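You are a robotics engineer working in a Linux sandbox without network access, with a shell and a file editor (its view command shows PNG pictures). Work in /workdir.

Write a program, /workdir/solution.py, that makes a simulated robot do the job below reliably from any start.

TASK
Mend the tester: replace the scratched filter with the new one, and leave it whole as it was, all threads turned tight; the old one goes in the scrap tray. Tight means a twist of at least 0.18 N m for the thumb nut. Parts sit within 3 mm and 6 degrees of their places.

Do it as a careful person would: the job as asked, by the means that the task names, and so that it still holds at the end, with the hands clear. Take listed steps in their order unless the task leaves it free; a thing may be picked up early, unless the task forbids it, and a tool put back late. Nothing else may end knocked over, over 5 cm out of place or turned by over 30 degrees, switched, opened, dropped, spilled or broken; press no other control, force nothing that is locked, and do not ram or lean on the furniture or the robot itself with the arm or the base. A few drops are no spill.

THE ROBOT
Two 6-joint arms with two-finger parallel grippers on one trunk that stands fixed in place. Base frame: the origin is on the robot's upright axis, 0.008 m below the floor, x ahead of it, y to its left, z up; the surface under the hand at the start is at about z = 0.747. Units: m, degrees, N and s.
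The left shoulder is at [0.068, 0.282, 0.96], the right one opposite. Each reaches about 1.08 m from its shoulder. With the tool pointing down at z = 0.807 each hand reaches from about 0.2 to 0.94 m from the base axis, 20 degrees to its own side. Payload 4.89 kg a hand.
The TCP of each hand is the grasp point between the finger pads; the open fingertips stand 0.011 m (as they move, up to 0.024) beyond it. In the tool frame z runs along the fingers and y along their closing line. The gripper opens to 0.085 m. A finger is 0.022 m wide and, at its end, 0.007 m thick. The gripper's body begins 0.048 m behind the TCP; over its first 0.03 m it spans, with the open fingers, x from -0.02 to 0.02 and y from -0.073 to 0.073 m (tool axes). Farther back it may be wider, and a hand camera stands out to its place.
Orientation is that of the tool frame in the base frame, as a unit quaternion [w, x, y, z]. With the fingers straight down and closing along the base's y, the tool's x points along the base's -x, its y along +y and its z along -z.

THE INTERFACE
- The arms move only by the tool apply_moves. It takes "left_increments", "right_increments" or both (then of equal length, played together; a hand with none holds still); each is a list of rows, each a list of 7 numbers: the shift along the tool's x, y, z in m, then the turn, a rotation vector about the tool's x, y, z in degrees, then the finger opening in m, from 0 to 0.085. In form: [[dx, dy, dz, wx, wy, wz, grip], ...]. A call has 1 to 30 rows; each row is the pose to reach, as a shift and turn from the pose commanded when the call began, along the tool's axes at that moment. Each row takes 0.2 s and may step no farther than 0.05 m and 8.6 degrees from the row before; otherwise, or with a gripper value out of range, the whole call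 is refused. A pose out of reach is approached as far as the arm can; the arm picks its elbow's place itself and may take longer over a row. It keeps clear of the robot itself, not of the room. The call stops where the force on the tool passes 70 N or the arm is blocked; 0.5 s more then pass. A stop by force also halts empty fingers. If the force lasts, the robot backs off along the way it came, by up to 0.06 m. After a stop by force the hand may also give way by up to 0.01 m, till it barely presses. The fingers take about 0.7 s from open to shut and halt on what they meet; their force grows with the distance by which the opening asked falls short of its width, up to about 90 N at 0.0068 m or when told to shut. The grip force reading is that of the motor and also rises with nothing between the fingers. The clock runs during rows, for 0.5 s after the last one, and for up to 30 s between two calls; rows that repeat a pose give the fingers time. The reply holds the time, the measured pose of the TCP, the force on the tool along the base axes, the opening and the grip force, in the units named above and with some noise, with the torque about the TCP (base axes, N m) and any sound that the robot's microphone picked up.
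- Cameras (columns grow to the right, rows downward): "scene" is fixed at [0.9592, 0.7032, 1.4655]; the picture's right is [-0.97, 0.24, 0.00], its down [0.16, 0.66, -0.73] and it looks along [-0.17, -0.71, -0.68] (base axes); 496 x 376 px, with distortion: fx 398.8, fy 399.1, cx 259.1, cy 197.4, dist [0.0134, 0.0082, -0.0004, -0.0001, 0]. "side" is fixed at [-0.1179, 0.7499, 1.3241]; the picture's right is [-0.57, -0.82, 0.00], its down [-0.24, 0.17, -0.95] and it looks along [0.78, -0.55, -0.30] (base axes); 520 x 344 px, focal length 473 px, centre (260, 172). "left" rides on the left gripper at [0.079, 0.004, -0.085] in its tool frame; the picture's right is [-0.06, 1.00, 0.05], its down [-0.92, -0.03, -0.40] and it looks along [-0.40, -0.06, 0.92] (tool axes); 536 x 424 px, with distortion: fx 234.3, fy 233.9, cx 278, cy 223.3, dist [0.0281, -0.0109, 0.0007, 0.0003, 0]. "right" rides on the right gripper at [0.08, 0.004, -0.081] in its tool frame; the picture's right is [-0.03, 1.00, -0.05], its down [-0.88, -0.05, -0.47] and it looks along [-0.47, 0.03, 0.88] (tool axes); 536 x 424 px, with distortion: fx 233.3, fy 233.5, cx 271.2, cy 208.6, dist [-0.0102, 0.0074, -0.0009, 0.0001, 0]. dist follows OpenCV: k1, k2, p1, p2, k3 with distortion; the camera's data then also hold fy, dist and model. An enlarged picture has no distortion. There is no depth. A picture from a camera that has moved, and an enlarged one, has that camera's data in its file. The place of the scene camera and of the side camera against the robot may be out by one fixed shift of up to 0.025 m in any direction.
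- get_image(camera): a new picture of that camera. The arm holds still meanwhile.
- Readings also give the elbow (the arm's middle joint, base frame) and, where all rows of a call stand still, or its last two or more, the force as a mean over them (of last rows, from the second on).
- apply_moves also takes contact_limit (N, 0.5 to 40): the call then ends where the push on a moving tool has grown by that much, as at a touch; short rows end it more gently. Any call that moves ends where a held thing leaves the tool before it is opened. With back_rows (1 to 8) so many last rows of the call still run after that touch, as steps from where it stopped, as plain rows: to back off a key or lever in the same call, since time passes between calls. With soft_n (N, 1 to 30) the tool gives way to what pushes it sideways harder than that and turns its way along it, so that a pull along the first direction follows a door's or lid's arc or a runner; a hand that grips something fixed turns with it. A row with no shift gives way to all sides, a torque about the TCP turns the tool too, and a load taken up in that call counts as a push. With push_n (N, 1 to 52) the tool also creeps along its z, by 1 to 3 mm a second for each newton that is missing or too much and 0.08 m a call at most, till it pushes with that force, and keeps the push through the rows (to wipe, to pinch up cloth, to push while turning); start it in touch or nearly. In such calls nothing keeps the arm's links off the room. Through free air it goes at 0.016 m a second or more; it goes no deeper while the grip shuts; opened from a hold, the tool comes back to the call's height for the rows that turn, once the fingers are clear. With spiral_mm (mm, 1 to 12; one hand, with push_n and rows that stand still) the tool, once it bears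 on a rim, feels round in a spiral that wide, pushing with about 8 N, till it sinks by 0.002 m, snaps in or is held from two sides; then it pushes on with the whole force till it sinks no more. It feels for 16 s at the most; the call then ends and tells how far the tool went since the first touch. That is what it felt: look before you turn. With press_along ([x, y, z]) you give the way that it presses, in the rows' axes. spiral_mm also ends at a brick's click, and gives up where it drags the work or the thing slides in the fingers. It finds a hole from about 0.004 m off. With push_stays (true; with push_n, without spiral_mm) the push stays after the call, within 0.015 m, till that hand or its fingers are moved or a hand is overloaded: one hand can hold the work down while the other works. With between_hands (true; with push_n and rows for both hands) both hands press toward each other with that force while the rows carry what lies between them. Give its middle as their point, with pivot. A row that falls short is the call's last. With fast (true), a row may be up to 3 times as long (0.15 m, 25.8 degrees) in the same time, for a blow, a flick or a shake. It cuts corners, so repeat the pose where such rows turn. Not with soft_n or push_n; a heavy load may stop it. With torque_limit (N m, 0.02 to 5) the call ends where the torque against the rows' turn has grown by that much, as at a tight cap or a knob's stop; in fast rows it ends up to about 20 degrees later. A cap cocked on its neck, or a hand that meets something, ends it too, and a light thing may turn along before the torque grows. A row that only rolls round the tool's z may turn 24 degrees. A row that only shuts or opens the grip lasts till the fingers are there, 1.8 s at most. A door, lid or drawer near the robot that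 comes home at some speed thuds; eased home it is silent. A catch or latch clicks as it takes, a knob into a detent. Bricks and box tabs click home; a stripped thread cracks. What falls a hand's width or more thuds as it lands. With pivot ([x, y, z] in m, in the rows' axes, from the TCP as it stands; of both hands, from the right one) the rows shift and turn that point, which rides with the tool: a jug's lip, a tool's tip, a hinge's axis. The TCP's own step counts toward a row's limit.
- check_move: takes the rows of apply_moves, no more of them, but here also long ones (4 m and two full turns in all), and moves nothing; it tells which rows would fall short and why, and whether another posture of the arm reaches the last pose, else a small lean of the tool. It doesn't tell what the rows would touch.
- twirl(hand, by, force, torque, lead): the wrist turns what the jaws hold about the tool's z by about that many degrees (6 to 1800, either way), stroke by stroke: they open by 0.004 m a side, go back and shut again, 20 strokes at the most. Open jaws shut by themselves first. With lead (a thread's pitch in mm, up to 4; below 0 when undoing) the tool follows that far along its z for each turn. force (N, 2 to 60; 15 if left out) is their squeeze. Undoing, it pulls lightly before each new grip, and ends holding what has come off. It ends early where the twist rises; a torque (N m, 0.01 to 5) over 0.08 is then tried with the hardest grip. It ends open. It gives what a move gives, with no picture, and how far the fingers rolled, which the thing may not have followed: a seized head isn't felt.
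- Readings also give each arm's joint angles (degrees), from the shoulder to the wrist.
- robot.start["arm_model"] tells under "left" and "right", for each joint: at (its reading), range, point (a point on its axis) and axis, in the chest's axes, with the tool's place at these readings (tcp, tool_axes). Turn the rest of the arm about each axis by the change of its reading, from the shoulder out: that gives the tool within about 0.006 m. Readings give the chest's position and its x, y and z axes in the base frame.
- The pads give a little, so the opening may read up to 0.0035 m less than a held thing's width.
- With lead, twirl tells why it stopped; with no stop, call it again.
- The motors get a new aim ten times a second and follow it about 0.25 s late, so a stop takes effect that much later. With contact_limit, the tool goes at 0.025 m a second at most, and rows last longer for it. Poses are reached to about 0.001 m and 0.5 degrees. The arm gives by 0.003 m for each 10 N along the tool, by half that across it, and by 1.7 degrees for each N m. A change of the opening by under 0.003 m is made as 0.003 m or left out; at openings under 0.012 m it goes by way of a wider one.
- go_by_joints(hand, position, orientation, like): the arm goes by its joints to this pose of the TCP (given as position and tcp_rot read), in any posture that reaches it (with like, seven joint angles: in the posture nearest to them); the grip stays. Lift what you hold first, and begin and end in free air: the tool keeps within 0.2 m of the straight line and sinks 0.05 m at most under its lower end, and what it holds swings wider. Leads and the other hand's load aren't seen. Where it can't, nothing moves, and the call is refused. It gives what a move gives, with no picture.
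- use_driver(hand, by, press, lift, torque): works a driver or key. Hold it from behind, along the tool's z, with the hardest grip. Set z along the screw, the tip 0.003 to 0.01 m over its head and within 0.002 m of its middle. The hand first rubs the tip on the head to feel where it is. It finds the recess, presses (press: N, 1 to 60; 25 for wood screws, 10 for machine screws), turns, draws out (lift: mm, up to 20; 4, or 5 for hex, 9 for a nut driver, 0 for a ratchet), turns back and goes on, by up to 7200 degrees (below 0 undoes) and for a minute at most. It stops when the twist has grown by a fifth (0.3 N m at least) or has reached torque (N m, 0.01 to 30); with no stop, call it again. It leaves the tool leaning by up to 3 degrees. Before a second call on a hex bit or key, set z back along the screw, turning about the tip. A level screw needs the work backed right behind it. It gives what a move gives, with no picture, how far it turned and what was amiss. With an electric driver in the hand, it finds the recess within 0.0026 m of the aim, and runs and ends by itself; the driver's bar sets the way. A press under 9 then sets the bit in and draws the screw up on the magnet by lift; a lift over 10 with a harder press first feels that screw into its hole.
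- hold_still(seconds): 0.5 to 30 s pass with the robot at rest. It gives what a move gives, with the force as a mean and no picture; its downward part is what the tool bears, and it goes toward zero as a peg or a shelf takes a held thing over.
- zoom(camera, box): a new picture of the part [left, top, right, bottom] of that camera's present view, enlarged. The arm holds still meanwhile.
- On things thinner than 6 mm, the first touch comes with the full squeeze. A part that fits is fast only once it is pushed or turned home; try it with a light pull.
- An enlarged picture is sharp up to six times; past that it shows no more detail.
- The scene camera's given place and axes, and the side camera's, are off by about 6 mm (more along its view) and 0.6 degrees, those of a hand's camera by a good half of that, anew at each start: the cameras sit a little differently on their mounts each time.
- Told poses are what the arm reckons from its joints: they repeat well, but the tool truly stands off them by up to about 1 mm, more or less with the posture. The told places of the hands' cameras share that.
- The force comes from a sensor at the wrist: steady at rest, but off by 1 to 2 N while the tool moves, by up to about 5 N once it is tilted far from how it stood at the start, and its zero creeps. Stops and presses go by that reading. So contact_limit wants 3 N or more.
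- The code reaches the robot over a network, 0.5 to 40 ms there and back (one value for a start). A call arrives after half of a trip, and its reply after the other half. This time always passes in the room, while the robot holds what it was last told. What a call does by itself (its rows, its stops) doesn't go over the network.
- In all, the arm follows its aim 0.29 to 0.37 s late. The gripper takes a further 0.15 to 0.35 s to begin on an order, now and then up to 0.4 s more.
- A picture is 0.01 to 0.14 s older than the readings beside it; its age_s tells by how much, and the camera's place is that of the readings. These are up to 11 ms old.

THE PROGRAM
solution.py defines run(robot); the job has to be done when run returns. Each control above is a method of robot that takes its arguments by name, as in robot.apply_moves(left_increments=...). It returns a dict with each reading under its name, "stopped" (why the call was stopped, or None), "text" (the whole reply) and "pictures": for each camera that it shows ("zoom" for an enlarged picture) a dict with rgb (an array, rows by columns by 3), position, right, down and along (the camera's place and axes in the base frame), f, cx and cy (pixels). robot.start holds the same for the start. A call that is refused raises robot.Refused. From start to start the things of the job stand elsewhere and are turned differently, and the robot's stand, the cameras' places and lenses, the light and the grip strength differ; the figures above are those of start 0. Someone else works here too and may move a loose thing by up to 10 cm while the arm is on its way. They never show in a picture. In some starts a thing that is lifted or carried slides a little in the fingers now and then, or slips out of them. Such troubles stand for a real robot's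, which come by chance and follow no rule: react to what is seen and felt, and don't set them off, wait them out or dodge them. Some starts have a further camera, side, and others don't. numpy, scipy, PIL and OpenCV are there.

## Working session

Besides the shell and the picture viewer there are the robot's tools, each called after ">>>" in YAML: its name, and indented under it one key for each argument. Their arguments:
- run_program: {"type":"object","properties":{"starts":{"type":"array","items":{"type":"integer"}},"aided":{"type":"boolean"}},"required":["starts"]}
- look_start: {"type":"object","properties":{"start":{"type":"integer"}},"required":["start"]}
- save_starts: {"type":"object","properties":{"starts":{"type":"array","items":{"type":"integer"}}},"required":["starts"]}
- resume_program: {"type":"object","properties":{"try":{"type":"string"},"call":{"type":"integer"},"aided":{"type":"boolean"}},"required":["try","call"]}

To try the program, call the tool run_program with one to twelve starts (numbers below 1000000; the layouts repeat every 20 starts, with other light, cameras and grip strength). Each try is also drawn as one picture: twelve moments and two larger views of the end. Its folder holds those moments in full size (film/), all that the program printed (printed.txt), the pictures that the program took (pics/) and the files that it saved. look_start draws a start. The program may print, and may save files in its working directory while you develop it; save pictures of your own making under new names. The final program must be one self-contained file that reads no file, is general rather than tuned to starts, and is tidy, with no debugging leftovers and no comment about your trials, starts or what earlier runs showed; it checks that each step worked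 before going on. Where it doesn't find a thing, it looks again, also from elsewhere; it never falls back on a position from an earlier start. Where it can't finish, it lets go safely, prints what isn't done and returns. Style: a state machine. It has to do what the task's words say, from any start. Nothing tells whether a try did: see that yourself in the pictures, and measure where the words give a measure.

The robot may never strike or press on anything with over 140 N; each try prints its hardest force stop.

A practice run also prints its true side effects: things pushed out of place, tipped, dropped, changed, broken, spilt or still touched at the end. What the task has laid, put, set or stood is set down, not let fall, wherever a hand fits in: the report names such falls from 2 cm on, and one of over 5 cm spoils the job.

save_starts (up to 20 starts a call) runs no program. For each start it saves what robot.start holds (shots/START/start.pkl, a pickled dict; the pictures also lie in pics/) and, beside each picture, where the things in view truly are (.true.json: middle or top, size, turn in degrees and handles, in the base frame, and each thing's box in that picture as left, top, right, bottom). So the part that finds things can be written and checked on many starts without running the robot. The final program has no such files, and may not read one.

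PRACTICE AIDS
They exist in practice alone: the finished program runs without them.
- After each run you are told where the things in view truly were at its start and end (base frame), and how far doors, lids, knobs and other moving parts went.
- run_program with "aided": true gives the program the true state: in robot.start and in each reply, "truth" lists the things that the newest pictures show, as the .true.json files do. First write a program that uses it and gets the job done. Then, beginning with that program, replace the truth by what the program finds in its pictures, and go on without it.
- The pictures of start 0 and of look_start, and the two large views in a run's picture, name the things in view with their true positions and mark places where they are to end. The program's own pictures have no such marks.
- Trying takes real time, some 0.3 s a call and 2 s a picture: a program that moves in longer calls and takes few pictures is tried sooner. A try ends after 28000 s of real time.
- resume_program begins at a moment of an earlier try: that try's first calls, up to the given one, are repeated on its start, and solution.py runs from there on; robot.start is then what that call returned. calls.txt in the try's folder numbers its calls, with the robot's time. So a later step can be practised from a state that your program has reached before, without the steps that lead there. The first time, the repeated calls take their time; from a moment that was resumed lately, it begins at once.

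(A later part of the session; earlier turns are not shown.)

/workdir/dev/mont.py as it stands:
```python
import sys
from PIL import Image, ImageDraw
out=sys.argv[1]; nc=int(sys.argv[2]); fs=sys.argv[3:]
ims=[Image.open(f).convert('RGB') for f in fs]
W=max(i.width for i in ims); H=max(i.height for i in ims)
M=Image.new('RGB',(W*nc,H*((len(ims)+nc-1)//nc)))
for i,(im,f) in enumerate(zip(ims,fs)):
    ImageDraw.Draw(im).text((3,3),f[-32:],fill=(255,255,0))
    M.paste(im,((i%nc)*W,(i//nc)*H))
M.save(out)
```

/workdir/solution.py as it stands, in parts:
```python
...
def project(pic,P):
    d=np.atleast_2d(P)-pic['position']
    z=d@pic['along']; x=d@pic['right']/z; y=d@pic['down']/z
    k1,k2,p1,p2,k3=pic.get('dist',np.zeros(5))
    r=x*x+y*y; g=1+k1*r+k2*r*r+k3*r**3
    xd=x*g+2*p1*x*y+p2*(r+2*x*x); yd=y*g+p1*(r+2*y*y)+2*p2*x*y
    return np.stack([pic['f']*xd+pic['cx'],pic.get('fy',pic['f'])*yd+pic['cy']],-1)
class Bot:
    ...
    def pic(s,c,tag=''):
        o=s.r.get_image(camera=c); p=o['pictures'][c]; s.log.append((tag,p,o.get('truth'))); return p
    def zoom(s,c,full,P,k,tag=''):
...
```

```bash
cd /workdir; R=$(ls -d runs/* | tail -1); cat $R/printed.txt | cut -c1-300; python3 dev/mont.py dev/a.png 4 $(ls $R/pics/*.png | grep -v 000_ )
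```

```text
move 2.7 [0.6197, 0.1691, 0.8004] [0.   0.   0.11] F [-0.2, -0.1, 0.6] None T [-0.02, 0.0, 0.0] w 0.0852 0.1 j6 11.6 {"left joints allow a turn about the tool's z of": [180.0, -160.0]}
hold 3.6 [0.6198, 0.1696, 0.8005] [0. 0. 0.] F [-0.6, 0.4, 0.6] [-0.32, 0.23, 0.76] T [-0.07, -0.07, 0.0] w 0.0852 0.0 j6 11.5 {"left joints allow a turn about the tool's z of": [180.0, -160.0]}
hold 4.5 [0.6198, 0.1696, 0.8005] [0. 0. 0.] F [-0.4, 0.3, 0.7] [-0.35, 0.24, 0.77] T [-0.05, -0.04, 0.01] w 0.0852 0.1 j6 11.5 {"left joints allow a turn about the tool's z of": [180.0, -160.0]}
move 5.4 [0.6199, 0.1703, 0.7728] [0. 0. 0.] F [0.4, 0.2, 0.7] None T [-0.02, 0.06, 0.0] w 0.0852 0.0 j6 11.4 {"left joints allow a turn about the tool's z of": [180.0, -160.0]}
hold 6.5 [0.6198, 0.1704, 0.7729] [0. 0. 0.] F [-0.1, 0.0, 0.6] [0.12, 0.21, 0.55] T [-0.01, 0.0, 0.01] w 0.0852 0.2 j6 11.4 {"left joints allow a turn about the tool's z of": [180.0, -160.0]}
touch 11.3 [0.6202, 0.1699, 0.7539] [0. 0. 0.] F [0.1, 0.3, 0.5] None T [-0.05, 0.02, 0.01] w 0.0852 0.4 j6 11.4 {'stopped': "stopped in row 21 (left hand): the force on the tool changed by as much as was asked; the commanded pose now lies on the row's line, as far along as the tool got", "left join
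hold 12.4 [0.6202, 0.1699, 0.7539] [0. 0. 0.] F [-0.3, 0.2, 0.5] [-0.16, 0.35, 0.43] T [-0.04, -0.03, 0.01] w 0.0852 0.2 j6 11.4 {"left joints allow a turn about the tool's z of": [180.0, -160.0]}
move 13.9 [0.6201, 0.1702, 0.7729] [0. 0. 0.] F [0.0, -0.6, -0.6] None T [0.08, 0.01, -0.01] w 0.0664 0.0 j6 11.4 {"left joints allow a turn about the tool's z of": [180.0, -160.0]}
hold 15.0 [0.6202, 0.1702, 0.7728] [0. 0. 0.] F [0.0, -0.4, -0.6] [0.03, -0.37, -0.57] T [0.04, 0.0, -0.01] w 0.0664 0.1 j6 11.4 {"left joints allow a turn about the tool's z of": [180.0, -160.0]}
touch 18.5 [0.6203, 0.1702, 0.7604] [0. 0. 0.] F [0.4, -0.2, 0.4] None T [0.01, 0.04, 0.02] w 0.0664 0.2 j6 11.4 {'stopped': "stopped in row 15 (left hand): the force on the tool changed by as much as was asked; the commanded pose now lies on the row's line, as far along as the tool got", "left join
hold 19.6 [0.6202, 0.1702, 0.7604] [0. 0. 0.] F [0.1, -0.2, 0.3] [0.16, -0.2, 0.16] T [0.01, 0.02, 0.02] w 0.0664 0.0 j6 11.4 {"left joints allow a turn about the tool's z of": [180.0, -160.0]}
move 21.1 [0.6201, 0.1701, 0.7726] [0. 0. 0.] F [0.3, 0.6, 0.0] None T [-0.09, 0.04, 0.0] w 0.0524 0.0 j6 11.4 {"left joints allow a turn about the tool's z of": [180.0, -160.0]}
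hold 22.2 [0.6201, 0.1701, 0.7726] [0. 0. 0.] F [0.0, 0.3, -0.2] [0.19, 0.3, -0.17] T [-0.05, 0.0, -0.01] w 0.0524 0.0 j6 11.4 {"left joints allow a turn about the tool's z of": [180.0, -160.0]}
touch 25.1 [0.6207, 0.1698, 0.7635] [0. 0. 0.] F [0.1, 0.2, 1.0] None T [-0.03, -0.01, 0.02] w 0.0524 0.0 j6 11.4 {'stopped': "stopped in row 12 (left hand): the force on the tool changed by as much as was asked; the commanded pose now lies on the row's line, as far along as the tool got", "left joi
hold 26.2 [0.6207, 0.1698, 0.7635] [0. 0. 0.] F [0.3, 0.3, 0.5] [0.35, 0.11, 0.3] T [-0.05, 0.03, 0.01] w 0.0524 0.0 j6 11.4 {"left joints allow a turn about the tool's z of": [180.0, -160.0]}
move 27.8 [0.6191, 0.1753, 0.7724] [0.34 0.11 0.8 ] F [-0.2, 13.1, 0.4] None T [0.24, 0.06, 0.16] w 0.0279 6.3 j6 11.7 {"left joints allow a turn about the tool's z of": [180.0, -160.0]}
hold 28.9 [0.6191, 0.1752, 0.7724] [0.34 0.11 0.8 ] F [-0.3, 13.5, 0.6] [-0.28, 13.41, 0.63] T [0.23, 0.04, 0.16] w 0.0279 6.5 j6 11.7 {"left joints allow a turn about the tool's z of": [180.0, -160.0]}
touch 30.0 [0.619, 0.1758, 0.772] [0.46 0.11 1.03] F [0.2, 2.0, -0.4] None T [0.04, -0.02, 0.02] w 0.0264 0.7 j6 11.8 {'stopped': "stopped in row 3 (left hand): the force on the tool changed by as much as was asked; the commanded pose now lies on the row's line, as far along as the tool got", "left 
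hold 31.1 [0.619, 0.1758, 0.7721] [0.46 0.11 0.92] F [0.3, 2.4, -0.6] [0.34, 2.6, -0.52] T [0.06, 0.05, 0.03] w 0.0268 1.7 j6 11.7 {"left joints allow a turn about the tool's z of": [180.0, -160.0]}
move 32.7 [0.6198, 0.1744, 0.7728] [1.03 0.22 0.57] F [-1.7, 14.3, 0.0] None T [0.28, -0.05, 0.59] w 0.0116 26.5 j6 12.3 {"left joints allow a turn about the tool's z of": [180.0, -160.0]}
hold 34.0 [0.6198, 0.1743, 0.7728] [1.15 0.22 0.69] F [-1.4, 15.0, -0.2] [-1.54, 14.46, 0.01] T [0.26, 0.11, 0.58] w 0.0116 26.5 j6 12.5 {"left joints allow a turn about the tool's z of": [180.0, -160.0]}
touch 35.1 [0.62, 0.1743, 0.7728] [3.44 0.09 0.92] F [0.4, 1.3, 0.5] None T [-0.08, -0.02, 0.89] w 0.0108 44.0 j6 14.8 {'stopped': "stopped in row 3 (left hand): the force on the tool changed by as much as was asked; the commanded pose now lies on the row's line, as far along as the tool got", "left
hold 36.2 [0.62, 0.1743, 0.7728] [3.44 0.09 0.8 ] F [0.9, 0.6, 0.1] [0.6, 0.7, 0.5] T [-0.06, -0.15, 0.98] w 0.0108 43.3 j6 14.9 {"left joints allow a turn about the tool's z of": [180.0, -160.0]}
over 43.0 [0.7359, 0.1478, 0.9352] [-1.7024e+02 -2.2000e-01 -1.3000e-01] F [-0.6, 0.7, 0.4] None T [-0.12, -0.07, 0.01] w 0.0404 0.0 j6 -158.9 {"left joints allow a turn about the tool's z of": [10.0, -330.0]}
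down 44.3 [0.736, 0.1445, 0.8905] [-169.67    0.59    1.09] F [-3.8, -3.6, 16.9] None T [-0.53, 0.07, 0.04] w 0.0416 4.0 j6 -158.5 {"left joints allow a turn about the tool's z of": [10.0, -330.0]}
hold 45.4 [0.7361, 0.1445, 0.8904] [-169.78    0.46    1.31] F [-4.0, -3.8, 17.3] [-3.78, -3.67, 17.17] T [-0.53, 0.09, 0.03] w 0.0416 4.1 j6 -158.5 {"left joints allow a turn about the tool's z of": [10.0, -330.0]}
fix 46.9 [0.7368, 0.148, 0.8804] [-169.56    0.18   -0.67] F [3.6, -3.2, 13.1] None T [-0.31, 0.11, 0.08] w 0.0376 12.6 j6 -158.1 {"left joints allow a turn about the tool's z of": [10.0, -330.0]}
shut 48.2 [0.7362, 0.1476, 0.8794] [-169.9     0.22   -1.13] F [-0.4, -1.1, 5.5] [1.65, -3.48, 11.67] T [-0.07, 0.03, 0.0] w 0.0248 1.4 j6 -158.2 {'stopped': 'stopped in row 1 (left hand): the held thing left the tool; the commanded pose is now the measured one', "left joints allow a turn about the 
turn 51.8 [0.7363, 0.1479, 0.8787] [159.86  -0.63  -0.93] F [-0.2, -0.1, 0.8] None T [-0.03, 0.07, 0.0] w 0.0208 0.1 j6 171.6 {"left joints allow a turn about the tool's z of": [340.0, 0.0]}
    tester base [0.755, 0.077, 0.805] -105.0 [0.743, 0.866]    thumb nut [0.77, 0.133, 0.862] -102.0 [0.855, 0.869]    thumb nut [0.74, 0.021, 0.862] -105.0 [0.855, 0.869]
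refused row 2 steps farther than a row can; nothing moved
back 55.9 [0.7367, 0.1482, 0.8784] [-169.79    0.23   -1.25] F [0.9, 1.6, 0.6] None T [-0.04, 0.06, 0.04] w 0.0335 0.1 j6 -158.1 {"left joints allow a turn about the tool's z of": [10.0, -330.0]}
shut 57.1 [0.7367, 0.1483, 0.8783] [-169.79    0.23   -1.25] F [0.8, 0.6, 0.7] [0.55, 0.67, 0.35] T [-0.11, 0.12, 0.01] w 0.0216 0.1 j6 -158.1 {"left joints allow a turn about the tool's z of": [10.0, -330.0]}
turn 60.6 [0.7362, 0.1485, 0.8794] [160.08  -0.38  -0.86] F [-0.1, 0.7, -0.1] None T [-0.09, -0.02, 0.02] w 0.0216 0.1 j6 171.7 {"left joints allow a turn about the tool's z of": [340.0, 0.0]}
    tester base [0.743, 0.051, 0.805] -98.0 [0.743, 0.866]    thumb nut [0.751, 0.108, 0.862] -89.0 [0.855, 0.869]    thumb nut [0.735, -0.006, 0.862] -98.0 [0.855, 0.869]
refused row 2 steps farther than a row can; nothing moved
back 64.8 [0.7369, 0.1489, 0.8799] [-1.7013e+02  9.0000e-02 -1.0300e+00] F [2.3, 3.2, 0.3] None T [0.02, 0.12, 0.04] w 0.0345 0.1 j6 -158.5 {"left joints allow a turn about the tool's z of": [10.0, -330.0]}
shut 66.0 [0.7368, 0.1486, 0.8798] [-1.7025e+02  9.0000e-02 -1.0300e+00] F [1.2, 0.6, -0.3] [1.32, 0.85, 0.06] T [-0.07, 0.18, 0.01] w 0.0224 0.1 j6 -158.6 {"left joints allow a turn about the tool's z of": [10.0, -330.0]}
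turn 69.6 [0.7366, 0.1485, 0.8804] [159.97  -0.54  -1.07] F [-0.3, 0.3, 0.1] None T [-0.04, -0.05, 0.01] w 0.0224 0.1 j6 171.7 {"left joints allow a turn about the tool's z of": [340.0, 0.0]}
    tester base [0.736, 0.048, 0.805] -92.0 [0.743, 0.866]    thumb nut [0.739, 0.105, 0.862] -78.0 [0.855, 0.869]    thumb nut [0.734, -0.01, 0.862] -92.0 [0.855, 0.869]
refused row 2 steps farther than a row can; nothing moved
back 73.8 [0.7374, 0.1493, 0.881] [-1.7013e+02  1.0000e-01 -1.1400e+00] F [0.9, 3.4, -0.7] None T [-0.04, -0.12, 0.04] w 0.0341 0.1 j6 -158.6 {"left joints allow a turn about the tool's z of": [10.0, -330.0]}
shut 75.1 [0.7367, 0.1488, 0.8809] [-1.6979e+02  1.0000e-01 -1.1400e+00] F [0.4, 0.2, -0.2] [0.68, 1.08, -0.06] T [-0.04, 0.06, 0.02] w 0.022 0.1 j6 -158.2 {"left joints allow a turn about the tool's z of": [10.0, -330.0]}
turn 78.6 [0.7368, 0.1485, 0.8814] [159.97  -0.4   -0.98] F [0.1, 0.3, 0.3] None T [-0.04, 0.02, 0.01] w 0.022 0.0 j6 171.7 {"left joints allow a turn about the tool's z of": [340.0, 0.0]}
    tester base [0.733, 0.048, 0.805] -90.0 [0.743, 0.866]    thumb nut [0.733, 0.106, 0.862] -70.0 [0.855, 0.869]    thumb nut [0.734, -0.01, 0.862] -90.0 [0.855, 0.869]
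refused row 2 steps farther than a row can; nothing moved
back 82.7 [0.7364, 0.1482, 0.8815] [-1.699e+02  1.000e-01 -1.140e+00] F [0.1, 0.5, -0.3] None T [-0.08, 0.01, 0.0] w 0.0341 0.1 j6 -158.2 {"left joints allow a turn about the tool's z of": [10.0, -330.0]}
shut 84.0 [0.7364, 0.1482, 0.8816] [-1.699e+02  1.000e-01 -1.140e+00] F [0.3, 0.4, -0.3] [0.09, 0.45, -0.18] T [-0.07, 0.03, 0.0] w 0.022 0.0 j6 -158.2 {"left joints allow a turn about the tool's z of": [10.0, -330.0]}
turn 87.5 [0.7366, 0.1483, 0.8825] [159.97  -0.54  -1.07] F [-0.1, 0.2, 0.8] None T [-0.04, -0.01, 0.02] w 0.022 0.1 j6 171.7 {"left joints allow a turn about the tool's z of": [340.0, 0.0]}
    tester base [0.73, 0.049, 0.805] -87.0 [0.743, 0.866]    thumb nut [0.727, 0.107, 0.862] -59.0 [0.855, 0.869]    thumb nut [0.733, -0.009, 0.862] -86.0 [0.855, 0.869]
refused row 2 steps farther than a row can; nothing moved
back 91.6 [0.7366, 0.1482, 0.8829] [-1.699e+02  1.100e-01 -1.260e+00] F [0.3, 0.2, 0.0] None T [-0.03, 0.04, 0.01] w 0.0341 0.0 j6 -158.2 {"left joints allow a turn about the tool's z of": [10.0, -330.0]}
shut 92.9 [0.7366, 0.1482, 0.8829] [-1.699e+02  1.100e-01 -1.260e+00] F [0.1, 0.4, -0.2] [0.2, 0.13, -0.06] T [-0.06, 0.01, 0.02] w 0.022 0.0 j6 -158.2 {"left joints allow a turn about the tool's z of": [10.0, -330.0]}
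turn 96.4 [0.7366, 0.1484, 0.8842] [160.08  -0.42  -1.09] F [0.4, 0.2, 0.3] None T [-0.05, 0.06, 0.0] w 0.022 0.0 j6 171.7 {"left joints allow a turn about the tool's z of": [340.0, 0.0]}
    tester base [0.73, 0.049, 0.805] -87.0 [0.743, 0.866]    thumb nut [0.726, 0.107, 0.862] -59.0 [0.855, 0.869]    thumb nut [0.733, -0.009, 0.862] -86.0 [0.855, 0.869]
hold 97.5 [0.7366, 0.1483, 0.8843] [159.97  -0.44  -1.2 ] F [0.3, 0.4, 0.3] [0.1, 0.18, 0.25] T [-0.06, 0.05, 0.01] w 0.022 0.2 j6 171.6 {"left joints allow a turn about the tool's z of": [340.0, 0.0]}
pull 98.8 [0.7367, 0.1483, 0.8852] [159.97  -0.44  -1.2 ] F [-0.3, 0.1, 0.2] [-0.19, 0.12, 0.11] T [-0.02, -0.04, 0.01] w 0.022 0.0 j6 171.6 {"left joints allow a turn about the tool's z of": [340.0, 0.0]}
    tester base [0.73, 0.049, 0.805] -87.0 [0.743, 0.866]    thumb nut [0.726, 0.107, 0.862] -59.0 [0.855, 0.869]    thumb nut [0.733, -0.009, 0.862] -86.0 [0.855, 0.869]
```

View /workdir/dev/a.png

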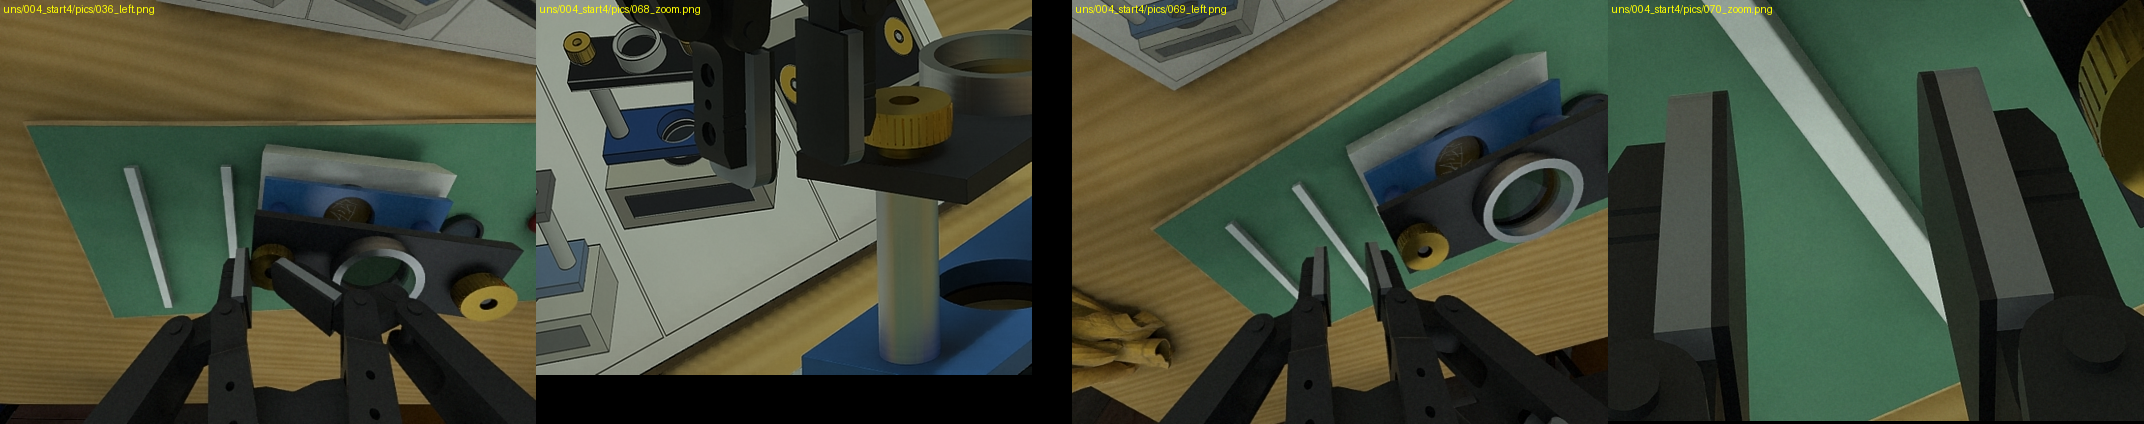

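```bash
cd /workdir; mkdir -p src; cat > src/a_arm.py <<'E'
"""Replace the scratched filter of the lens tester and put the tester together again."""
from dataclasses import dataclass, field, replace

import cv2
import numpy as np
from scipy import ndimage
from scipy.optimize import least_squares
from scipy.spatial.transform import Rotation

MM = 0.001
UP = np.array([0.0, 0.0, 1.0])
FINGERS_DOWN = np.diag([-1.0, 1.0, -1.0])


# ---------------------------------------------------------------- geometry

def turn(vector):
    """Rotation matrix of a rotation vector in degrees."""
    return cv2.Rodrigues(np.radians(np.asarray(vector, float)))[0]


def turn_vector(matrix):
    return Rotation.from_matrix(matrix).as_rotvec(degrees=True)


def heading(degrees):
    return np.array([np.cos(np.radians(degrees)), np.sin(np.radians(degrees)), 0.0])


def bearing(vector):
    return float(np.degrees(np.arctan2(vector[1], vector[0])))


def wrap(degrees, period=360.0):
    return (degrees + period / 2) % period - period / 2


def norm(vector):
    return float(np.linalg.norm(vector))


def unit(vectors):
    return vectors / np.maximum(np.linalg.norm(vectors, axis=-1, keepdims=True), 1e-12)


def swing(start, end):
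    """The shortest rotation vector that takes one direction to another."""
    axis = np.cross(start, end)
    angle = np.degrees(np.arctan2(norm(axis), np.dot(start, end)))
    return (unit(axis) if norm(axis) > 1e-9 else heading(0)) * angle


class Pose:
    """A rigid placement: a position p and a rotation matrix R."""

    def __init__(self, p=(0, 0, 0), R=None):
        self.p = np.array(p, float)
        self.R = np.eye(3) if R is None else np.array(R, float)

    def __matmul__(self, other):
        return Pose(self.p + self.R @ other.p, self.R @ other.R)

    def __call__(self, points):
        return np.asarray(points, float) @ self.R.T + self.p

    def inverse(self):
        return Pose(-self.R.T @ self.p, self.R.T)

    def moved(self, shift):
        return Pose(self.p + shift, self.R)

    def raised(self, height):
        return self.moved(UP * height)

    def at_height(self, z):
        return self.raised(z - self.p[2])

    @property
    def yaw(self):
        return bearing(self.R[:, 0])

    @property
    def tilt(self):
        return norm(swing(UP, self.R[:, 2]))


def level(position, yaw=0.0):
    return Pose(position, turn(UP * yaw))


def hand_axes(roll, lean=(0, 0, 0)):
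    """Tool axes: fingers down, rolled about the vertical, then leant by a rotation vector."""
    return turn(lean) @ turn(UP * roll) @ FINGERS_DOWN


def fingertip(opening):
    """How far the fingertips stand beyond the TCP; they swing on an arc."""
    return 0.0236 - 0.0545 * (1 - np.sqrt(1 - ((opening / 2 - 0.0075) / 0.0545) ** 2))


# ---------------------------------------------------------------- the arms

class Trouble(Exception):
    """A step did not work; the state machine looks again and repeats it."""


class Link:
    """The robot, with its latest readings."""

    def __init__(self, robot):
        self.robot = robot
        self.readings = dict(robot.start)

    def call(self, control, **arguments):
        try:
            reply = getattr(self.robot, control)(**arguments)
        except self.robot.Refused as refusal:
            raise Trouble(f"{control} was refused: {refusal}") from None
        self.readings.update(reply)
        return reply


class Arm:
    """One arm: what it can reach, and its moves."""

    OPEN = 0.085
    ROLL_LIMIT = 168.0

    def __init__(self, link, side):
        self.link, self.side = link, side
        self.sign = 1.0 if side == "left" else -1.0
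        model = link.readings["arm_model"][side]
        points = np.array(model["point"])
        across = np.array(model["axis"][1])
        flat = points - np.outer(points @ across, across)
        self.shoulder = points[0] + link.readings["chest position"]
        self.length = norm(flat[3] - flat[1]) + norm(flat[4] - flat[3])
        self.wrist_link = norm(flat[6] - flat[5] - np.dot(flat[6] - flat[5], model["axis"][6]) * np.array(model["axis"][6]))
        self.side_offset = float((points[5] - points[0]) @ across)
        self.hand_length = abs(float((model["tcp"] - points[5]) @ model["axis"][6]))
        self.opening = self.OPEN

    def reading(self, name):
        return self.link.readings[f"{self.side}_{name}"]

    @property
    def pose(self):
        w, x, y, z = self.reading("tcp_rot")
        return Pose(self.reading("position"), Rotation.from_quat([x, y, z, w]).as_matrix())

    @property
    def width(self):
        return self.reading("width")

    def arm_bearing(self, pose):
        """Direction of the arm's plane, and the wrist's distance and height in it."""
        wrist = pose.p - self.hand_length * pose.R[:, 2] - self.shoulder
        distance = np.sqrt(max(wrist[0] ** 2 + wrist[1] ** 2 - self.side_offset ** 2, 1e-6))
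        return bearing(wrist) - np.degrees(np.arctan2(self.side_offset, distance)), distance, wrist[2]

    def slack(self, pose):
        """How much farther the arm could stretch at this pose; below zero it is out of reach."""
        direction, distance, height = self.arm_bearing(pose)
        outward = unit(np.array([-pose.R[2, 2], pose.R[:, 2] @ heading(direction)]))
        return self.length - norm(np.array([distance, height]) - self.wrist_link * outward)

    def posture(self, pose):
        """The pose's roll against the arm's plane, and its lean."""
        lean = swing(-UP, pose.R[:, 2])
        roll = bearing((turn(-lean) @ pose.R @ FINGERS_DOWN)[:, 0])
        return wrap(roll - self.arm_bearing(pose)[0]), lean

    def reaches(self, pose, spare=3 * MM):
        return self.slack(pose) > spare and abs(self.posture(pose)[0]) <= self.ROLL_LIMIT + 1

    def play(self, rows, **options):
        """Play rows of shift and turn; returns why the arm stopped, or None."""
        rows = [[float(value) for value in row] + [float(self.opening)] for row in rows]
        return self.link.call("apply_moves", **{f"{self.side}_increments": rows}, **options)["stopped"]

    def move(self, *goals, step=0.04, rest=0, **options):
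        """Go through the poses on straight lines, easing in and out, never past the wrist's stops."""
        start = self.pose
        knots = []
        for pose in (start, *goals):
            roll, lean = self.posture(pose)
            knots.append(np.r_[pose.p, roll + self.arm_bearing(pose)[0], lean])
        knots = np.array(knots)
        cost = np.cumsum([0] + [max(norm(leg[:3]) / step, norm(leg[3:]) / 7.5, 1e-6) for leg in np.diff(knots, axis=0)])
        count = int(np.ceil(cost[-1] + 1.0)) if cost[-1] > 0.5 else 1
        speed = np.ones(count)
        speed[[0, -1]] = 0.5
        marks = np.cumsum(speed) / speed.sum() * cost[-1]
        path = np.array([np.interp(marks, cost, column) for column in knots.T]).T
        path = [Pose(point[:3], hand_axes(point[3], point[4:])) for point in path]
        path += path[-1:] * rest
        for first in range(0, len(path), 30):
            steps = [start.inverse() @ pose for pose in path[first:first + 30]]
            stopped = self.play([np.r_[s.p, turn_vector(s.R)] for s in steps], **options)
            if stopped:
                return stopped
            start = start @ steps[-1]
        return None

    def settle(self, goal, within=0.3 * MM):
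        """Take out what is left between the measured pose and the goal."""
        for _ in range(3):
            error = self.pose.inverse() @ goal
            if norm((goal.p - self.pose.p)[:2]) < within and norm(turn_vector(error.R)) < 0.3:
                break
            self.move(goal, rest=1)

    def roll(self, degrees, advance=0.0, step=23.5, **options):
        """Roll about the tool's axis (clockwise from behind) while advancing along it."""
        count = max(int(np.ceil(abs(degrees) / step)), 1)
        return self.play([np.array([0, 0, advance, 0, 0, degrees]) * (i + 1) / count for i in range(count)], **options)

    def grip(self, opening):
        self.opening = float(np.clip(opening, 0.0, self.OPEN))
        return self.play([np.zeros(6)])

    def feel(self, rows=3):
        """The mean force on the tool at rest."""
        self.play([np.zeros(6)] * rows)
        return np.array(self.reading("mean force"))
E
cat > dev/hook.py <<'E'

# ======== development wrapper ========
import pickle as _pk, time as _tm, traceback as _tb
_LOG=open('log.txt','w')
def note(*a):
    print(*a,file=_LOG,flush=True)
class _Rec:
    def __init__(s,robot):
        s._r=robot; s.start=robot.start; s.Refused=robot.Refused; s.n=0; s.truth=robot.start.get('truth')
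        s.f=open('rec.pkl','wb'); s._dump('start',{},robot.start); s.t0=_tm.time()
    def _dump(s,name,kw,o):
        o=dict(o)
        if 'pictures' in o: o['pictures']={c:{**p,'rgb':cv2.imencode('.png',np.ascontiguousarray(p['rgb']))[1]} for c,p in o['pictures'].items()}
        _pk.dump((name,kw,o),s.f); s.f.flush()
    def things(s,name): return [t for t in (s.truth or []) if t['name']==name]
    def __getattr__(s,name):
        def f(**kw):
            try: o=getattr(s._r,name)(**kw)
            except s.Refused as e:
                note('   REFUSED',name,e); s._dump(name,kw,{'refused':str(e)}); raise
            s.n+=1; s._dump(name,kw,o)
            if o.get('truth'): s.truth=o['truth']
            if name in('zoom','get_image'): note(f'   #{s.n} {name}',kw); return o
            h=kw.get('hand') or ('left' if 'left_increments' in kw else 'right')
            rows=kw.get(h+'_increments',[[0]*7]); r=rows[-1]
            ex={k:v for k,v in o.items() if not k.startswith(('left','right','chest')) and k not in('text','pictures','truth','clock') and v is not None}
            note(f"   #{s.n} t={o['clock']} {h[0]} n={len(rows)} [{r[0]*1e3:.1f} {r[1]*1e3:.1f} {r[2]*1e3:.1f} | {r[3]:.1f} {r[4]:.1f} {r[5]:.1f} | {r[6]*1e3:.1f}]",
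                 {k:v for k,v in kw.items() if 'incr' not in k} or '',o[h+'_position'],'F',o.get(h+'_mean force',o[h+'_contact_force']),'T',o[h+'_ft_torque'],'w',round(o[h+'_width']*1e3,1),o[h+'_gripper_force'],'j6',o[h+'_joint angles'][6],str(ex)[:150] if ex else '')
            return o
        return f
_run=run
def run(robot):
    global REC
    REC=_Rec(robot)
    try: _run(REC)
    except Exception:
        note(_tb.format_exc()); print(_tb.format_exc()[-600:])
    note('real time',round(_tm.time()-REC.t0),'cpu',round(_tm.process_time()))
E
cat > dev/exp_slip.py <<'E'

def _proj(pic,P):
    d=np.array(P)-pic['position']; z=d@pic['along']
    return pic['f']*(d@pic['right'])/z+pic['cx'],pic['f']*(d@pic['down'])/z+pic['cy']
def _zoom(link,c,full,P,k):
    H,W=full['rgb'].shape[:2]; u,v=_proj(full,P); w,h=W/k,H/k
    l=np.clip(u-w/2,0,W-w); t=np.clip(v-h/2,0,H-h)
    return link.call('zoom',camera=c,box=[int(l),int(t),int(l+w),int(t+h)])
def reachable(arm,p,roll=None):
    for tilt in range(0,45,3):
        b=arm.arm_bearing(Pose(p,FINGERS_DOWN))[0]
        P=Pose(p,hand_axes(b if roll is None else roll,-heading(b+90)*tilt))
        if arm.reaches(P,0.01): return P
    return P
def run(robot):
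    link=Link(robot); arms=[Arm(link,s) for s in('left','right')]
    base=robot.things('tester base')[0]; c=np.array(base['centre']); yaw=base['yaw']
    arm=max(arms,key=lambda a:a.slack(Pose(c,FINGERS_DOWN))); other=arms[1-arms.index(arm)]
    note(vars(arm))
    other.move(Pose([0.42,other.sign*0.38,1.08],FINGERS_DOWN))
    for dy in(0.15,-0.1):
        arm.move(reachable(arm,np.r_[c[0]-0.03,c[1]+dy,1.05],0),rest=2); link.call('get_image',camera=arm.side)
    top=c+[0,0,0.06]
    for roll,back in((0,0.05),(80,0.05),(-80,0.05)):
        P=reachable(arm,top+UP*0.08+heading(roll+yaw+90)*(0.08-back),roll+yaw+90)
        arm.move(P,rest=2); f=link.call('get_image',camera=arm.side)['pictures'][arm.side]; _zoom(link,arm.side,f,top-UP*0.02,2)
    arm.move(Pose([0.5,arm.sign*0.3,1.08],FINGERS_DOWN)); link.call('get_image',camera='scene')
    if not robot.things('new filter'): return
    t=robot.things('new filter')[0]; fp=np.array(t['centre']); d=t['size'][0]
    arm=max(arms,key=lambda a:a.slack(Pose(fp,FINGERS_DOWN)))
    def show(tag):
        t=robot.things('new filter')[0]; note('TRUE',tag,t['centre'],'in hand',np.round(arm.pose.inverse()(t['centre'])*1e3,1),t['yaw'],t['tilt'],'base',[b['centre'] for b in robot.things('tester base')],'tray',[b['top'] for b in robot.things('scrap')])
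    for k in range(5):
        t=robot.things('new filter')[0]; fp=np.array(t['centre'])
        R=reachable(arm,fp+UP*0.1).R
        G=Pose(fp-R[:,2]*(fingertip(d)-0.004)+UP*0.011*abs(R[2,0]),R)
        arm.opening=0.07
        arm.move(G.raised(0.16),G.raised(0.04)); show('over')
        if norm(np.array(robot.things('new filter')[0]['centre'])-fp)>0.003: arm.move(G.raised(0.16)); continue
        if arm.move(G,step=0.01,contact_limit=6): break
        arm.grip(d-(0.002,0.004,0.01,0.002,0.004)[k]); show('shut')
        for P in (G.raised(0.15),G.moved([-0.15,0,0.15]),G.raised(0.15),G.raised(0.01)):
            s=arm.move(P,step=0.03); show('carry')
            if s: break
        if not s: arm.move(G,step=0.003,contact_limit=4)
        arm.grip(0.07); show('open'); arm.move(G.raised(0.16))
E
cat src/a_arm.py dev/exp_slip.py dev/hook.py > solution.py; python3 -c "
import sys; sys.path.insert(0,'src')
from a_arm import *
import pickle
class R: start=pickle.load(open('shots/0/start.pkl','rb'))
for s in ('left','right'):
    a=Arm(Link(R),s); print({k:v for k,v in vars(a).items() if k!='link'},a.arm_bearing(a.pose),a.posture(a.pose),a.slack(a.pose))
print([round(fingertip(w),4) for w in (.085,.066,.052,.026,.018,0)])
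"
```

```text
{'side': 'left', 'sign': 1.0, 'shoulder': array([0.0601, 0.4201, 0.9598]), 'length': 0.8170768948405256, 'wrist_link': 0.09995420908846836, 'side_offset': -0.13404771, 'hand_length': 0.24209730000000002, 'opening': 0.085} (np.float64(3.1529846317243706), np.float64(0.6062447949828152), np.float64(0.3615972999999999)) (np.float64(-3.1529846317243653), array([0., 0., 0.])) 0.19491713663325372
{'side': 'right', 'sign': -1.0, 'shoulder': array([ 0.0601, -0.4199,  0.9598]), 'length': 0.8170560657937521, 'wrist_link': 0.10004591829597623, 'side_offset': 0.13399037, 'hand_length': 0.24204907, 'opening': 0.085} (np.float64(12.26926261005278), np.float64(0.5104321999514363), np.float64(0.36734906999999994)) (np.float64(-12.154671089223768), array([0., 0., 0.])) 0.26627276956840407
[np.float64(0.0109), np.float64(0.0173), np.float64(0.0204), np.float64(0.0233), np.float64(0.0236), np.float64(0.0231)]
```

>>> run_program:
  starts: [2,3,6,8,11,13]
  aided: true

```text
start 2: the program ran to its end; ended at 117 s after 66 calls; force stops 0; side effects: none; picture: runs/005_start2/film.png
truly, at the start (base frame, m): tester base middle [0.64, -0.255, 0.815], turned -103.0 degrees; new filter middle [0.818, -0.251, 0.758], turned 127.0 degrees; stage plate middle [0.64, -0.255, 0.8], turned -103.0 degrees; eyepiece bridge middle [0.64, -0.255, 0.868], turned -103.0 degrees; spacer tube middle [0.654, -0.198, 0.831], turned -103.0 degrees; spacer tube middle [0.627, -0.312, 0.831], turned -103.0 degrees; thumb nut middle [0.654, -0.198, 0.875], turned 106.0 degrees; thumb nut middle [0.627, -0.312, 0.876], turned -21.0 degrees; scratched filter middle [0.64, -0.255, 0.789], turned -103.0 degrees; scrap top [0.651, -0.421, 0.756], turned 113.0 degrees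; scrap tray middle [0.651, -0.421, 0.763], turned 113.0 degrees
truly, at the end (base frame, m): tester base middle [0.64, -0.255, 0.815], turned -103.0 degrees; new filter middle [0.818, -0.255, 0.758], turned 126.0 degrees; stage plate middle [0.64, -0.255, 0.8], turned -103.0 degrees; eyepiece bridge middle [0.64, -0.255, 0.868], turned -103.0 degrees; spacer tube middle [0.654, -0.198, 0.831], turned -103.0 degrees; spacer tube middle [0.627, -0.312, 0.831], turned -103.0 degrees; thumb nut middle [0.654, -0.198, 0.875], turned 106.0 degrees; thumb nut middle [0.627, -0.312, 0.876], turned -21.0 degrees; scratched filter middle [0.64, -0.255, 0.789], turned -103.0 degrees; scrap top [0.651, -0.421, 0.756], turned 113.0 degrees; leaflet middle [0.987, -0.235, 0.874], turned -102.0 degrees; work board middle [0.721, -0.153, 0.754], turned -106.0 degrees; scrap tray middle [0.651, -0.421, 0.763], turned 113.0 degrees

start 3: the program ran to its end; ended at 117 s after 66 calls; force stops 0; side effects: none; picture: runs/005_start3/film.png
truly, at the start (base frame, m): tester base middle [0.694, -0.093, 0.808], turned -108.0 degrees; new filter middle [0.708, -0.242, 0.753], turned -136.0 degrees; stage plate middle [0.694, -0.093, 0.794], turned -108.0 degrees; eyepiece bridge middle [0.694, -0.093, 0.858], turned -108.0 degrees; spacer tube middle [0.711, -0.04, 0.823], turned -108.0 degrees; spacer tube middle [0.676, -0.147, 0.823], turned -108.0 degrees; thumb nut middle [0.711, -0.04, 0.864], turned 18.0 degrees; thumb nut middle [0.676, -0.147, 0.864], turned 85.0 degrees; scratched filter middle [0.694, -0.093, 0.783], turned -108.0 degrees; scrap top [0.694, -0.381, 0.752], turned -72.0 degrees; scrap tray middle [0.694, -0.381, 0.759], turned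 -72.0 degrees; teal cloth middle [0.68, -0.56, 0.761], its own corners [[0.677, -0.517, 0.742], [0.594, -0.523, 0.756], [0.658, -0.51, 0.791], [0.815, -0.571, 0.738]], 18% lying open; yellow t-shirt middle [0.739, 0.515, 0.769], its own corners (two of the hem, then the upper outer ends) [[0.738, 0.594, 0.739], [0.743, 0.522, 0.739], [0.639, 0.47, 0.739], [0.819, 0.566, 0.739]], the middle of its top edge [0.713, 0.432, 0.742], 21% lying open; work board middle [0.708, -0.109, 0.749], turned -95.0 degrees
truly, at the end (base frame, m): tester base middle [0.694, -0.093, 0.808], turned -108.0 degrees; new filter middle [0.706, -0.242, 0.753], turned -137.0 degrees; stage plate middle [0.694, -0.093, 0.794], turned -108.0 degrees; eyepiece bridge middle [0.694, -0.093, 0.858], turned -108.0 degrees; spacer tube middle [0.711, -0.04, 0.823], turned -108.0 degrees; spacer tube middle [0.676, -0.147, 0.823], turned -108.0 degrees; thumb nut middle [0.711, -0.04, 0.864], turned 18.0 degrees; thumb nut middle [0.676, -0.147, 0.864], turned 85.0 degrees; scratched filter middle [0.694, -0.093, 0.783], turned -108.0 degrees; scrap top [0.694, -0.381, 0.752], turned -72.0 degrees; scrap tray middle [0.694, -0.381, 0.759], turned -72.0 degrees; work board middle [0.708, -0.109, 0.749], turned -95.0 degrees; leaflet middle [0.965, -0.051, 0.87], turned -94.0 degrees; teal cloth middle [0.68, -0.56, 0.761], its own corners [[0.677, -0.517, 0.742], [0.594, -0.523, 0.756], [0.658, -0.51, 0.791], [0.815, -0.571, 0.738]], 18% lying open

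start 6: the program ran to its end; ended at 115 s after 66 calls; force stops 0; side effects: none; picture: runs/005_start6/film.png
truly, at the start (base frame, m): tester base middle [0.705, -0.054, 0.822], turned -82.0 degrees; new filter middle [0.735, -0.257, 0.765], turned -41.0 degrees; stage plate middle [0.705, -0.054, 0.807], turned -82.0 degrees; eyepiece bridge middle [0.705, -0.054, 0.874], turned -82.0 degrees; spacer tube middle [0.697, 0.004, 0.838], turned -82.0 degrees; spacer tube middle [0.713, -0.112, 0.838], turned -82.0 degrees; thumb nut middle [0.697, 0.004, 0.88], turned -82.0 degrees; thumb nut middle [0.713, -0.112, 0.88], turned -82.0 degrees; scratched filter middle [0.705, -0.054, 0.796], turned -82.0 degrees; scrap top [0.662, -0.393, 0.763], turned 123.0 degrees; scrap tray middle [0.662, -0.393, 0.77], turned 123.0 degrees; teal cloth middle [0.577, -0.578, 0.772], its own corners [[0.582, -0.535, 0.754], [0.5, -0.525, 0.767], [0.565, -0.524, 0.802], [0.707, -0.615, 0.75]], 18% lying open; work board middle [0.696, -0.12, 0.761], turned -99.0 degrees
truly, at the end (base frame, m): tester base middle [0.705, -0.054, 0.822], turned -82.0 degrees; new filter middle [0.734, -0.256, 0.765], turned -40.0 degrees; stage plate middle [0.705, -0.054, 0.807], turned -82.0 degrees; eyepiece bridge middle [0.705, -0.054, 0.874], turned -82.0 degrees; spacer tube middle [0.697, 0.004, 0.838], turned -82.0 degrees; spacer tube middle [0.713, -0.112, 0.838], turned -82.0 degrees; thumb nut middle [0.697, 0.004, 0.88], turned -82.0 degrees; thumb nut middle [0.713, -0.112, 0.88], turned -82.0 degrees; scratched filter middle [0.705, -0.054, 0.796], turned -82.0 degrees; scrap top [0.662, -0.393, 0.763], turned 123.0 degrees; scrap tray middle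 [0.662, -0.393, 0.77], turned 123.0 degrees; work board middle [0.696, -0.12, 0.761], turned -99.0 degrees; leaflet middle [0.974, -0.145, 0.881], turned -102.0 degrees; teal cloth middle [0.577, -0.578, 0.772], its own corners [[0.582, -0.535, 0.754], [0.5, -0.525, 0.767], [0.565, -0.524, 0.802], [0.707, -0.615, 0.75]], 18% lying open

start 8: the program ran to its end; ended at 26 s after 18 calls; force stops 1, the hardest at 123 N; side effects: pt nut1 is still touched; picture: runs/005_start8/film.png
truly, at the start (base frame, m): tester base middle [0.694, 0.046, 0.821], turned -91.0 degrees; new filter middle [0.713, -0.084, 0.765], turned 159.0 degrees; stage plate middle [0.694, 0.046, 0.806], turned -91.0 degrees; eyepiece bridge middle [0.694, 0.046, 0.872], turned -91.0 degrees; spacer tube middle [0.695, 0.103, 0.836], turned -91.0 degrees; spacer tube middle [0.694, -0.01, 0.836], turned -91.0 degrees; thumb nut middle [0.695, 0.103, 0.878], turned 131.0 degrees; thumb nut middle [0.694, -0.01, 0.879], turned 26.0 degrees; scratched filter middle [0.694, 0.046, 0.796], turned -91.0 degrees; scrap top [0.699, -0.229, 0.764], turned -17.0 degrees; yellow t-shirt middle [0.698, 0.534, 0.781], its own corners (two of the hem, then the upper outer ends) [[0.694, 0.613, 0.751], [0.702, 0.541, 0.751], [0.599, 0.486, 0.75], [0.776, 0.588, 0.75]], the middle of its top edge [0.674, 0.45, 0.754], 21% lying open; scrap tray middle [0.699, -0.229, 0.77], turned -17.0 degrees; work board middle [0.712, 0.037, 0.761], turned -91.0 degrees
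truly, at the end (base frame, m): tester base middle [0.695, 0.048, 0.821], turned -91.0 degrees; new filter middle [0.713, -0.083, 0.765], turned 159.0 degrees; stage plate middle [0.695, 0.048, 0.806], turned -91.0 degrees; eyepiece bridge middle [0.695, 0.048, 0.872], turned -91.0 degrees; spacer tube middle [0.695, 0.105, 0.836], turned -91.0 degrees; spacer tube middle [0.694, -0.009, 0.836], turned -91.0 degrees; thumb nut middle [0.696, 0.105, 0.878], turned 131.0 degrees; thumb nut middle [0.694, -0.009, 0.879], turned 27.0 degrees; scratched filter middle [0.695, 0.048, 0.796], turned -91.0 degrees; scrap top [0.699, -0.228, 0.764], turned -17.0 degrees; work board middle [0.713, 0.039, 0.761], turned -91.0 degrees; scrap tray middle [0.699, -0.228, 0.77], turned -17.0 degrees; leaflet middle [0.963, 0.028, 0.882], turned -92.0 degrees; yellow t-shirt middle [0.698, 0.534, 0.781], its own corners (two of the hem, then the upper outer ends) [[0.694, 0.613, 0.751], [0.702, 0.541, 0.751], [0.599, 0.486, 0.75], [0.776, 0.588, 0.75]], the middle of its top edge [0.674, 0.45, 0.754], 21% lying open

start 11: the program ran to its end; ended at 115 s after 66 calls; force stops 0; side effects: none; picture: runs/005_start11/film.png
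truly, at the start (base frame, m): tester base middle [0.607, 0.097, 0.801], turned -110.0 degrees; new filter middle [0.715, -0.129, 0.747], turned -82.0 degrees; stage plate middle [0.607, 0.097, 0.787], turned -110.0 degrees; eyepiece bridge middle [0.607, 0.097, 0.852], turned -110.0 degrees; spacer tube middle [0.626, 0.149, 0.817], turned -110.0 degrees; spacer tube middle [0.588, 0.044, 0.817], turned -110.0 degrees; thumb nut middle [0.626, 0.149, 0.857], turned -110.0 degrees; thumb nut middle [0.588, 0.044, 0.857], turned -1.0 degrees; scratched filter middle [0.607, 0.097, 0.777], turned -110.0 degrees; scrap top [0.622, -0.209, 0.746], turned -172.0 degrees; yellow t-shirt middle [0.612, 0.571, 0.763], its own corners (two of the hem, then the upper outer ends) [[0.609, 0.65, 0.733], [0.616, 0.578, 0.733], [0.512, 0.525, 0.733], [0.69, 0.624, 0.733]], the middle of its top edge [0.586, 0.488, 0.737], 21% lying open; scrap tray middle [0.622, -0.209, 0.752], turned -172.0 degrees; work board middle [0.606, 0.06, 0.743], turned -90.0 degrees
truly, at the end (base frame, m): tester base middle [0.607, 0.097, 0.801], turned -110.0 degrees; new filter middle [0.716, -0.128, 0.747], turned -88.0 degrees; stage plate middle [0.607, 0.097, 0.787], turned -110.0 degrees; eyepiece bridge middle [0.607, 0.097, 0.852], turned -110.0 degrees; spacer tube middle [0.626, 0.149, 0.817], turned -110.0 degrees; spacer tube middle [0.588, 0.044, 0.817], turned -110.0 degrees; thumb nut middle [0.626, 0.149, 0.857], turned -110.0 degrees; thumb nut middle [0.588, 0.044, 0.857], turned -1.0 degrees; scratched filter middle [0.607, 0.097, 0.777], turned -110.0 degrees; scrap top [0.622, -0.209, 0.746], turned -172.0 degrees; scrap tray middle [0.622, -0.209, 0.752], turned -172.0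 degrees; leaflet middle [0.874, 0.052, 0.864], turned -91.0 degrees; work board middle [0.606, 0.06, 0.743], turned -90.0 degrees; yellow t-shirt middle [0.612, 0.571, 0.763], its own corners (two of the hem, then the upper outer ends) [[0.609, 0.65, 0.733], [0.616, 0.578, 0.733], [0.512, 0.525, 0.733], [0.69, 0.624, 0.733]], the middle of its top edge [0.586, 0.488, 0.737], 21% lying open; teal cloth middle [0.569, -0.505, 0.755], its own corners [[0.565, -0.462, 0.736], [0.482, -0.469, 0.75], [0.546, -0.455, 0.785], [0.704, -0.513, 0.732]], 18% lying open

start 13: the program ran to its end; ended at 95 s after 58 calls; force stops 0; side effects: none; picture: runs/005_start13/film.png
truly, at the start (base frame, m): tester base middle [0.641, 0.283, 0.819], turned -75.0 degrees; new filter middle [0.676, 0.115, 0.764], turned -76.0 degrees; stage plate middle [0.641, 0.283, 0.805], turned -75.0 degrees; eyepiece bridge middle [0.641, 0.283, 0.87], turned -75.0 degrees; spacer tube middle [0.626, 0.338, 0.834], turned -75.0 degrees; spacer tube middle [0.655, 0.228, 0.834], turned -75.0 degrees; thumb nut middle [0.626, 0.338, 0.876], turned 134.0 degrees; thumb nut middle [0.655, 0.228, 0.875], turned -75.0 degrees; scratched filter middle [0.641, 0.283, 0.794], turned -75.0 degrees; scrap top [0.729, -0.011, 0.762], turned -51.0 degrees; scrap tray middle [0.729, -0.011, 0.769], turned -51.0 degrees; work board middle [0.648, 0.236, 0.76], turned -73.0 degrees; yellow t-shirt middle [0.605, 0.718, 0.78], its own corners (two of the hem, then the upper outer ends) [[0.591, 0.797, 0.749], [0.608, 0.726, 0.749], [0.513, 0.659, 0.749], [0.675, 0.782, 0.749]], the middle of its top edge [0.591, 0.633, 0.753], 21% lying open
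truly, at the end (base frame, m): tester base middle [0.641, 0.283, 0.819], turned -75.0 degrees; new filter middle [0.733, 0.099, 0.764], turned -74.0 degrees; stage plate middle [0.641, 0.283, 0.805], turned -75.0 degrees; eyepiece bridge middle [0.641, 0.283, 0.87], turned -75.0 degrees; spacer tube middle [0.626, 0.338, 0.834], turned -75.0 degrees; spacer tube middle [0.655, 0.228, 0.834], turned -75.0 degrees; thumb nut middle [0.626, 0.338, 0.876], turned 134.0 degrees; thumb nut middle [0.655, 0.228, 0.875], turned -75.0 degrees; scratched filter middle [0.641, 0.283, 0.794], turned -75.0 degrees; scrap top [0.729, -0.011, 0.762], turned -51.0 degrees; scrap tray middle [0.729, -0.011, 0.769], turned -51.0 degrees; work board middle [0.648, 0.236, 0.76], turned -73.0 degrees; leaflet middle [0.947, 0.221, 0.88], turned -84.0 degrees; teal cloth middle [0.714, -0.353, 0.771], its own corners [[0.704, -0.311, 0.753], [0.623, -0.33, 0.766], [0.684, -0.306, 0.801], [0.848, -0.342, 0.749]], 18% lying open
```

```bash
cd /workdir; for R in $(ls -d runs/* | tail -6); do echo $R; tail -1 $R/log.txt; grep -c TRUE $R/log.txt; grep -e stopped -e sound -e heard $R/log.txt | grep -v "changed by as much" | cut -c1-250; done
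```

```text
runs/005_start11
real time 90 cpu 1
35
runs/005_start13
real time 71 cpu 1
29
runs/005_start2
real time 88 cpu 1
35
runs/005_start3
real time 89 cpu 1
35
runs/005_start6
real time 83 cpu 1
35
runs/005_start8
real time 17 cpu 1
1
   #17 t=24.9 r n=15 [-292.4 295.7 258.3 | 0.0 0.0 -16.7 | 70.0]  [0.7133, -0.0829, 0.8568] F [-0.3, -0.1, 0.3] T [0.0, -0.04, 0.0] w 70.4 0.1 j6 0.0 {'stopped': 'stopped in row 15 (right hand): the force on the tool passed its limit at 123 N (the re
```

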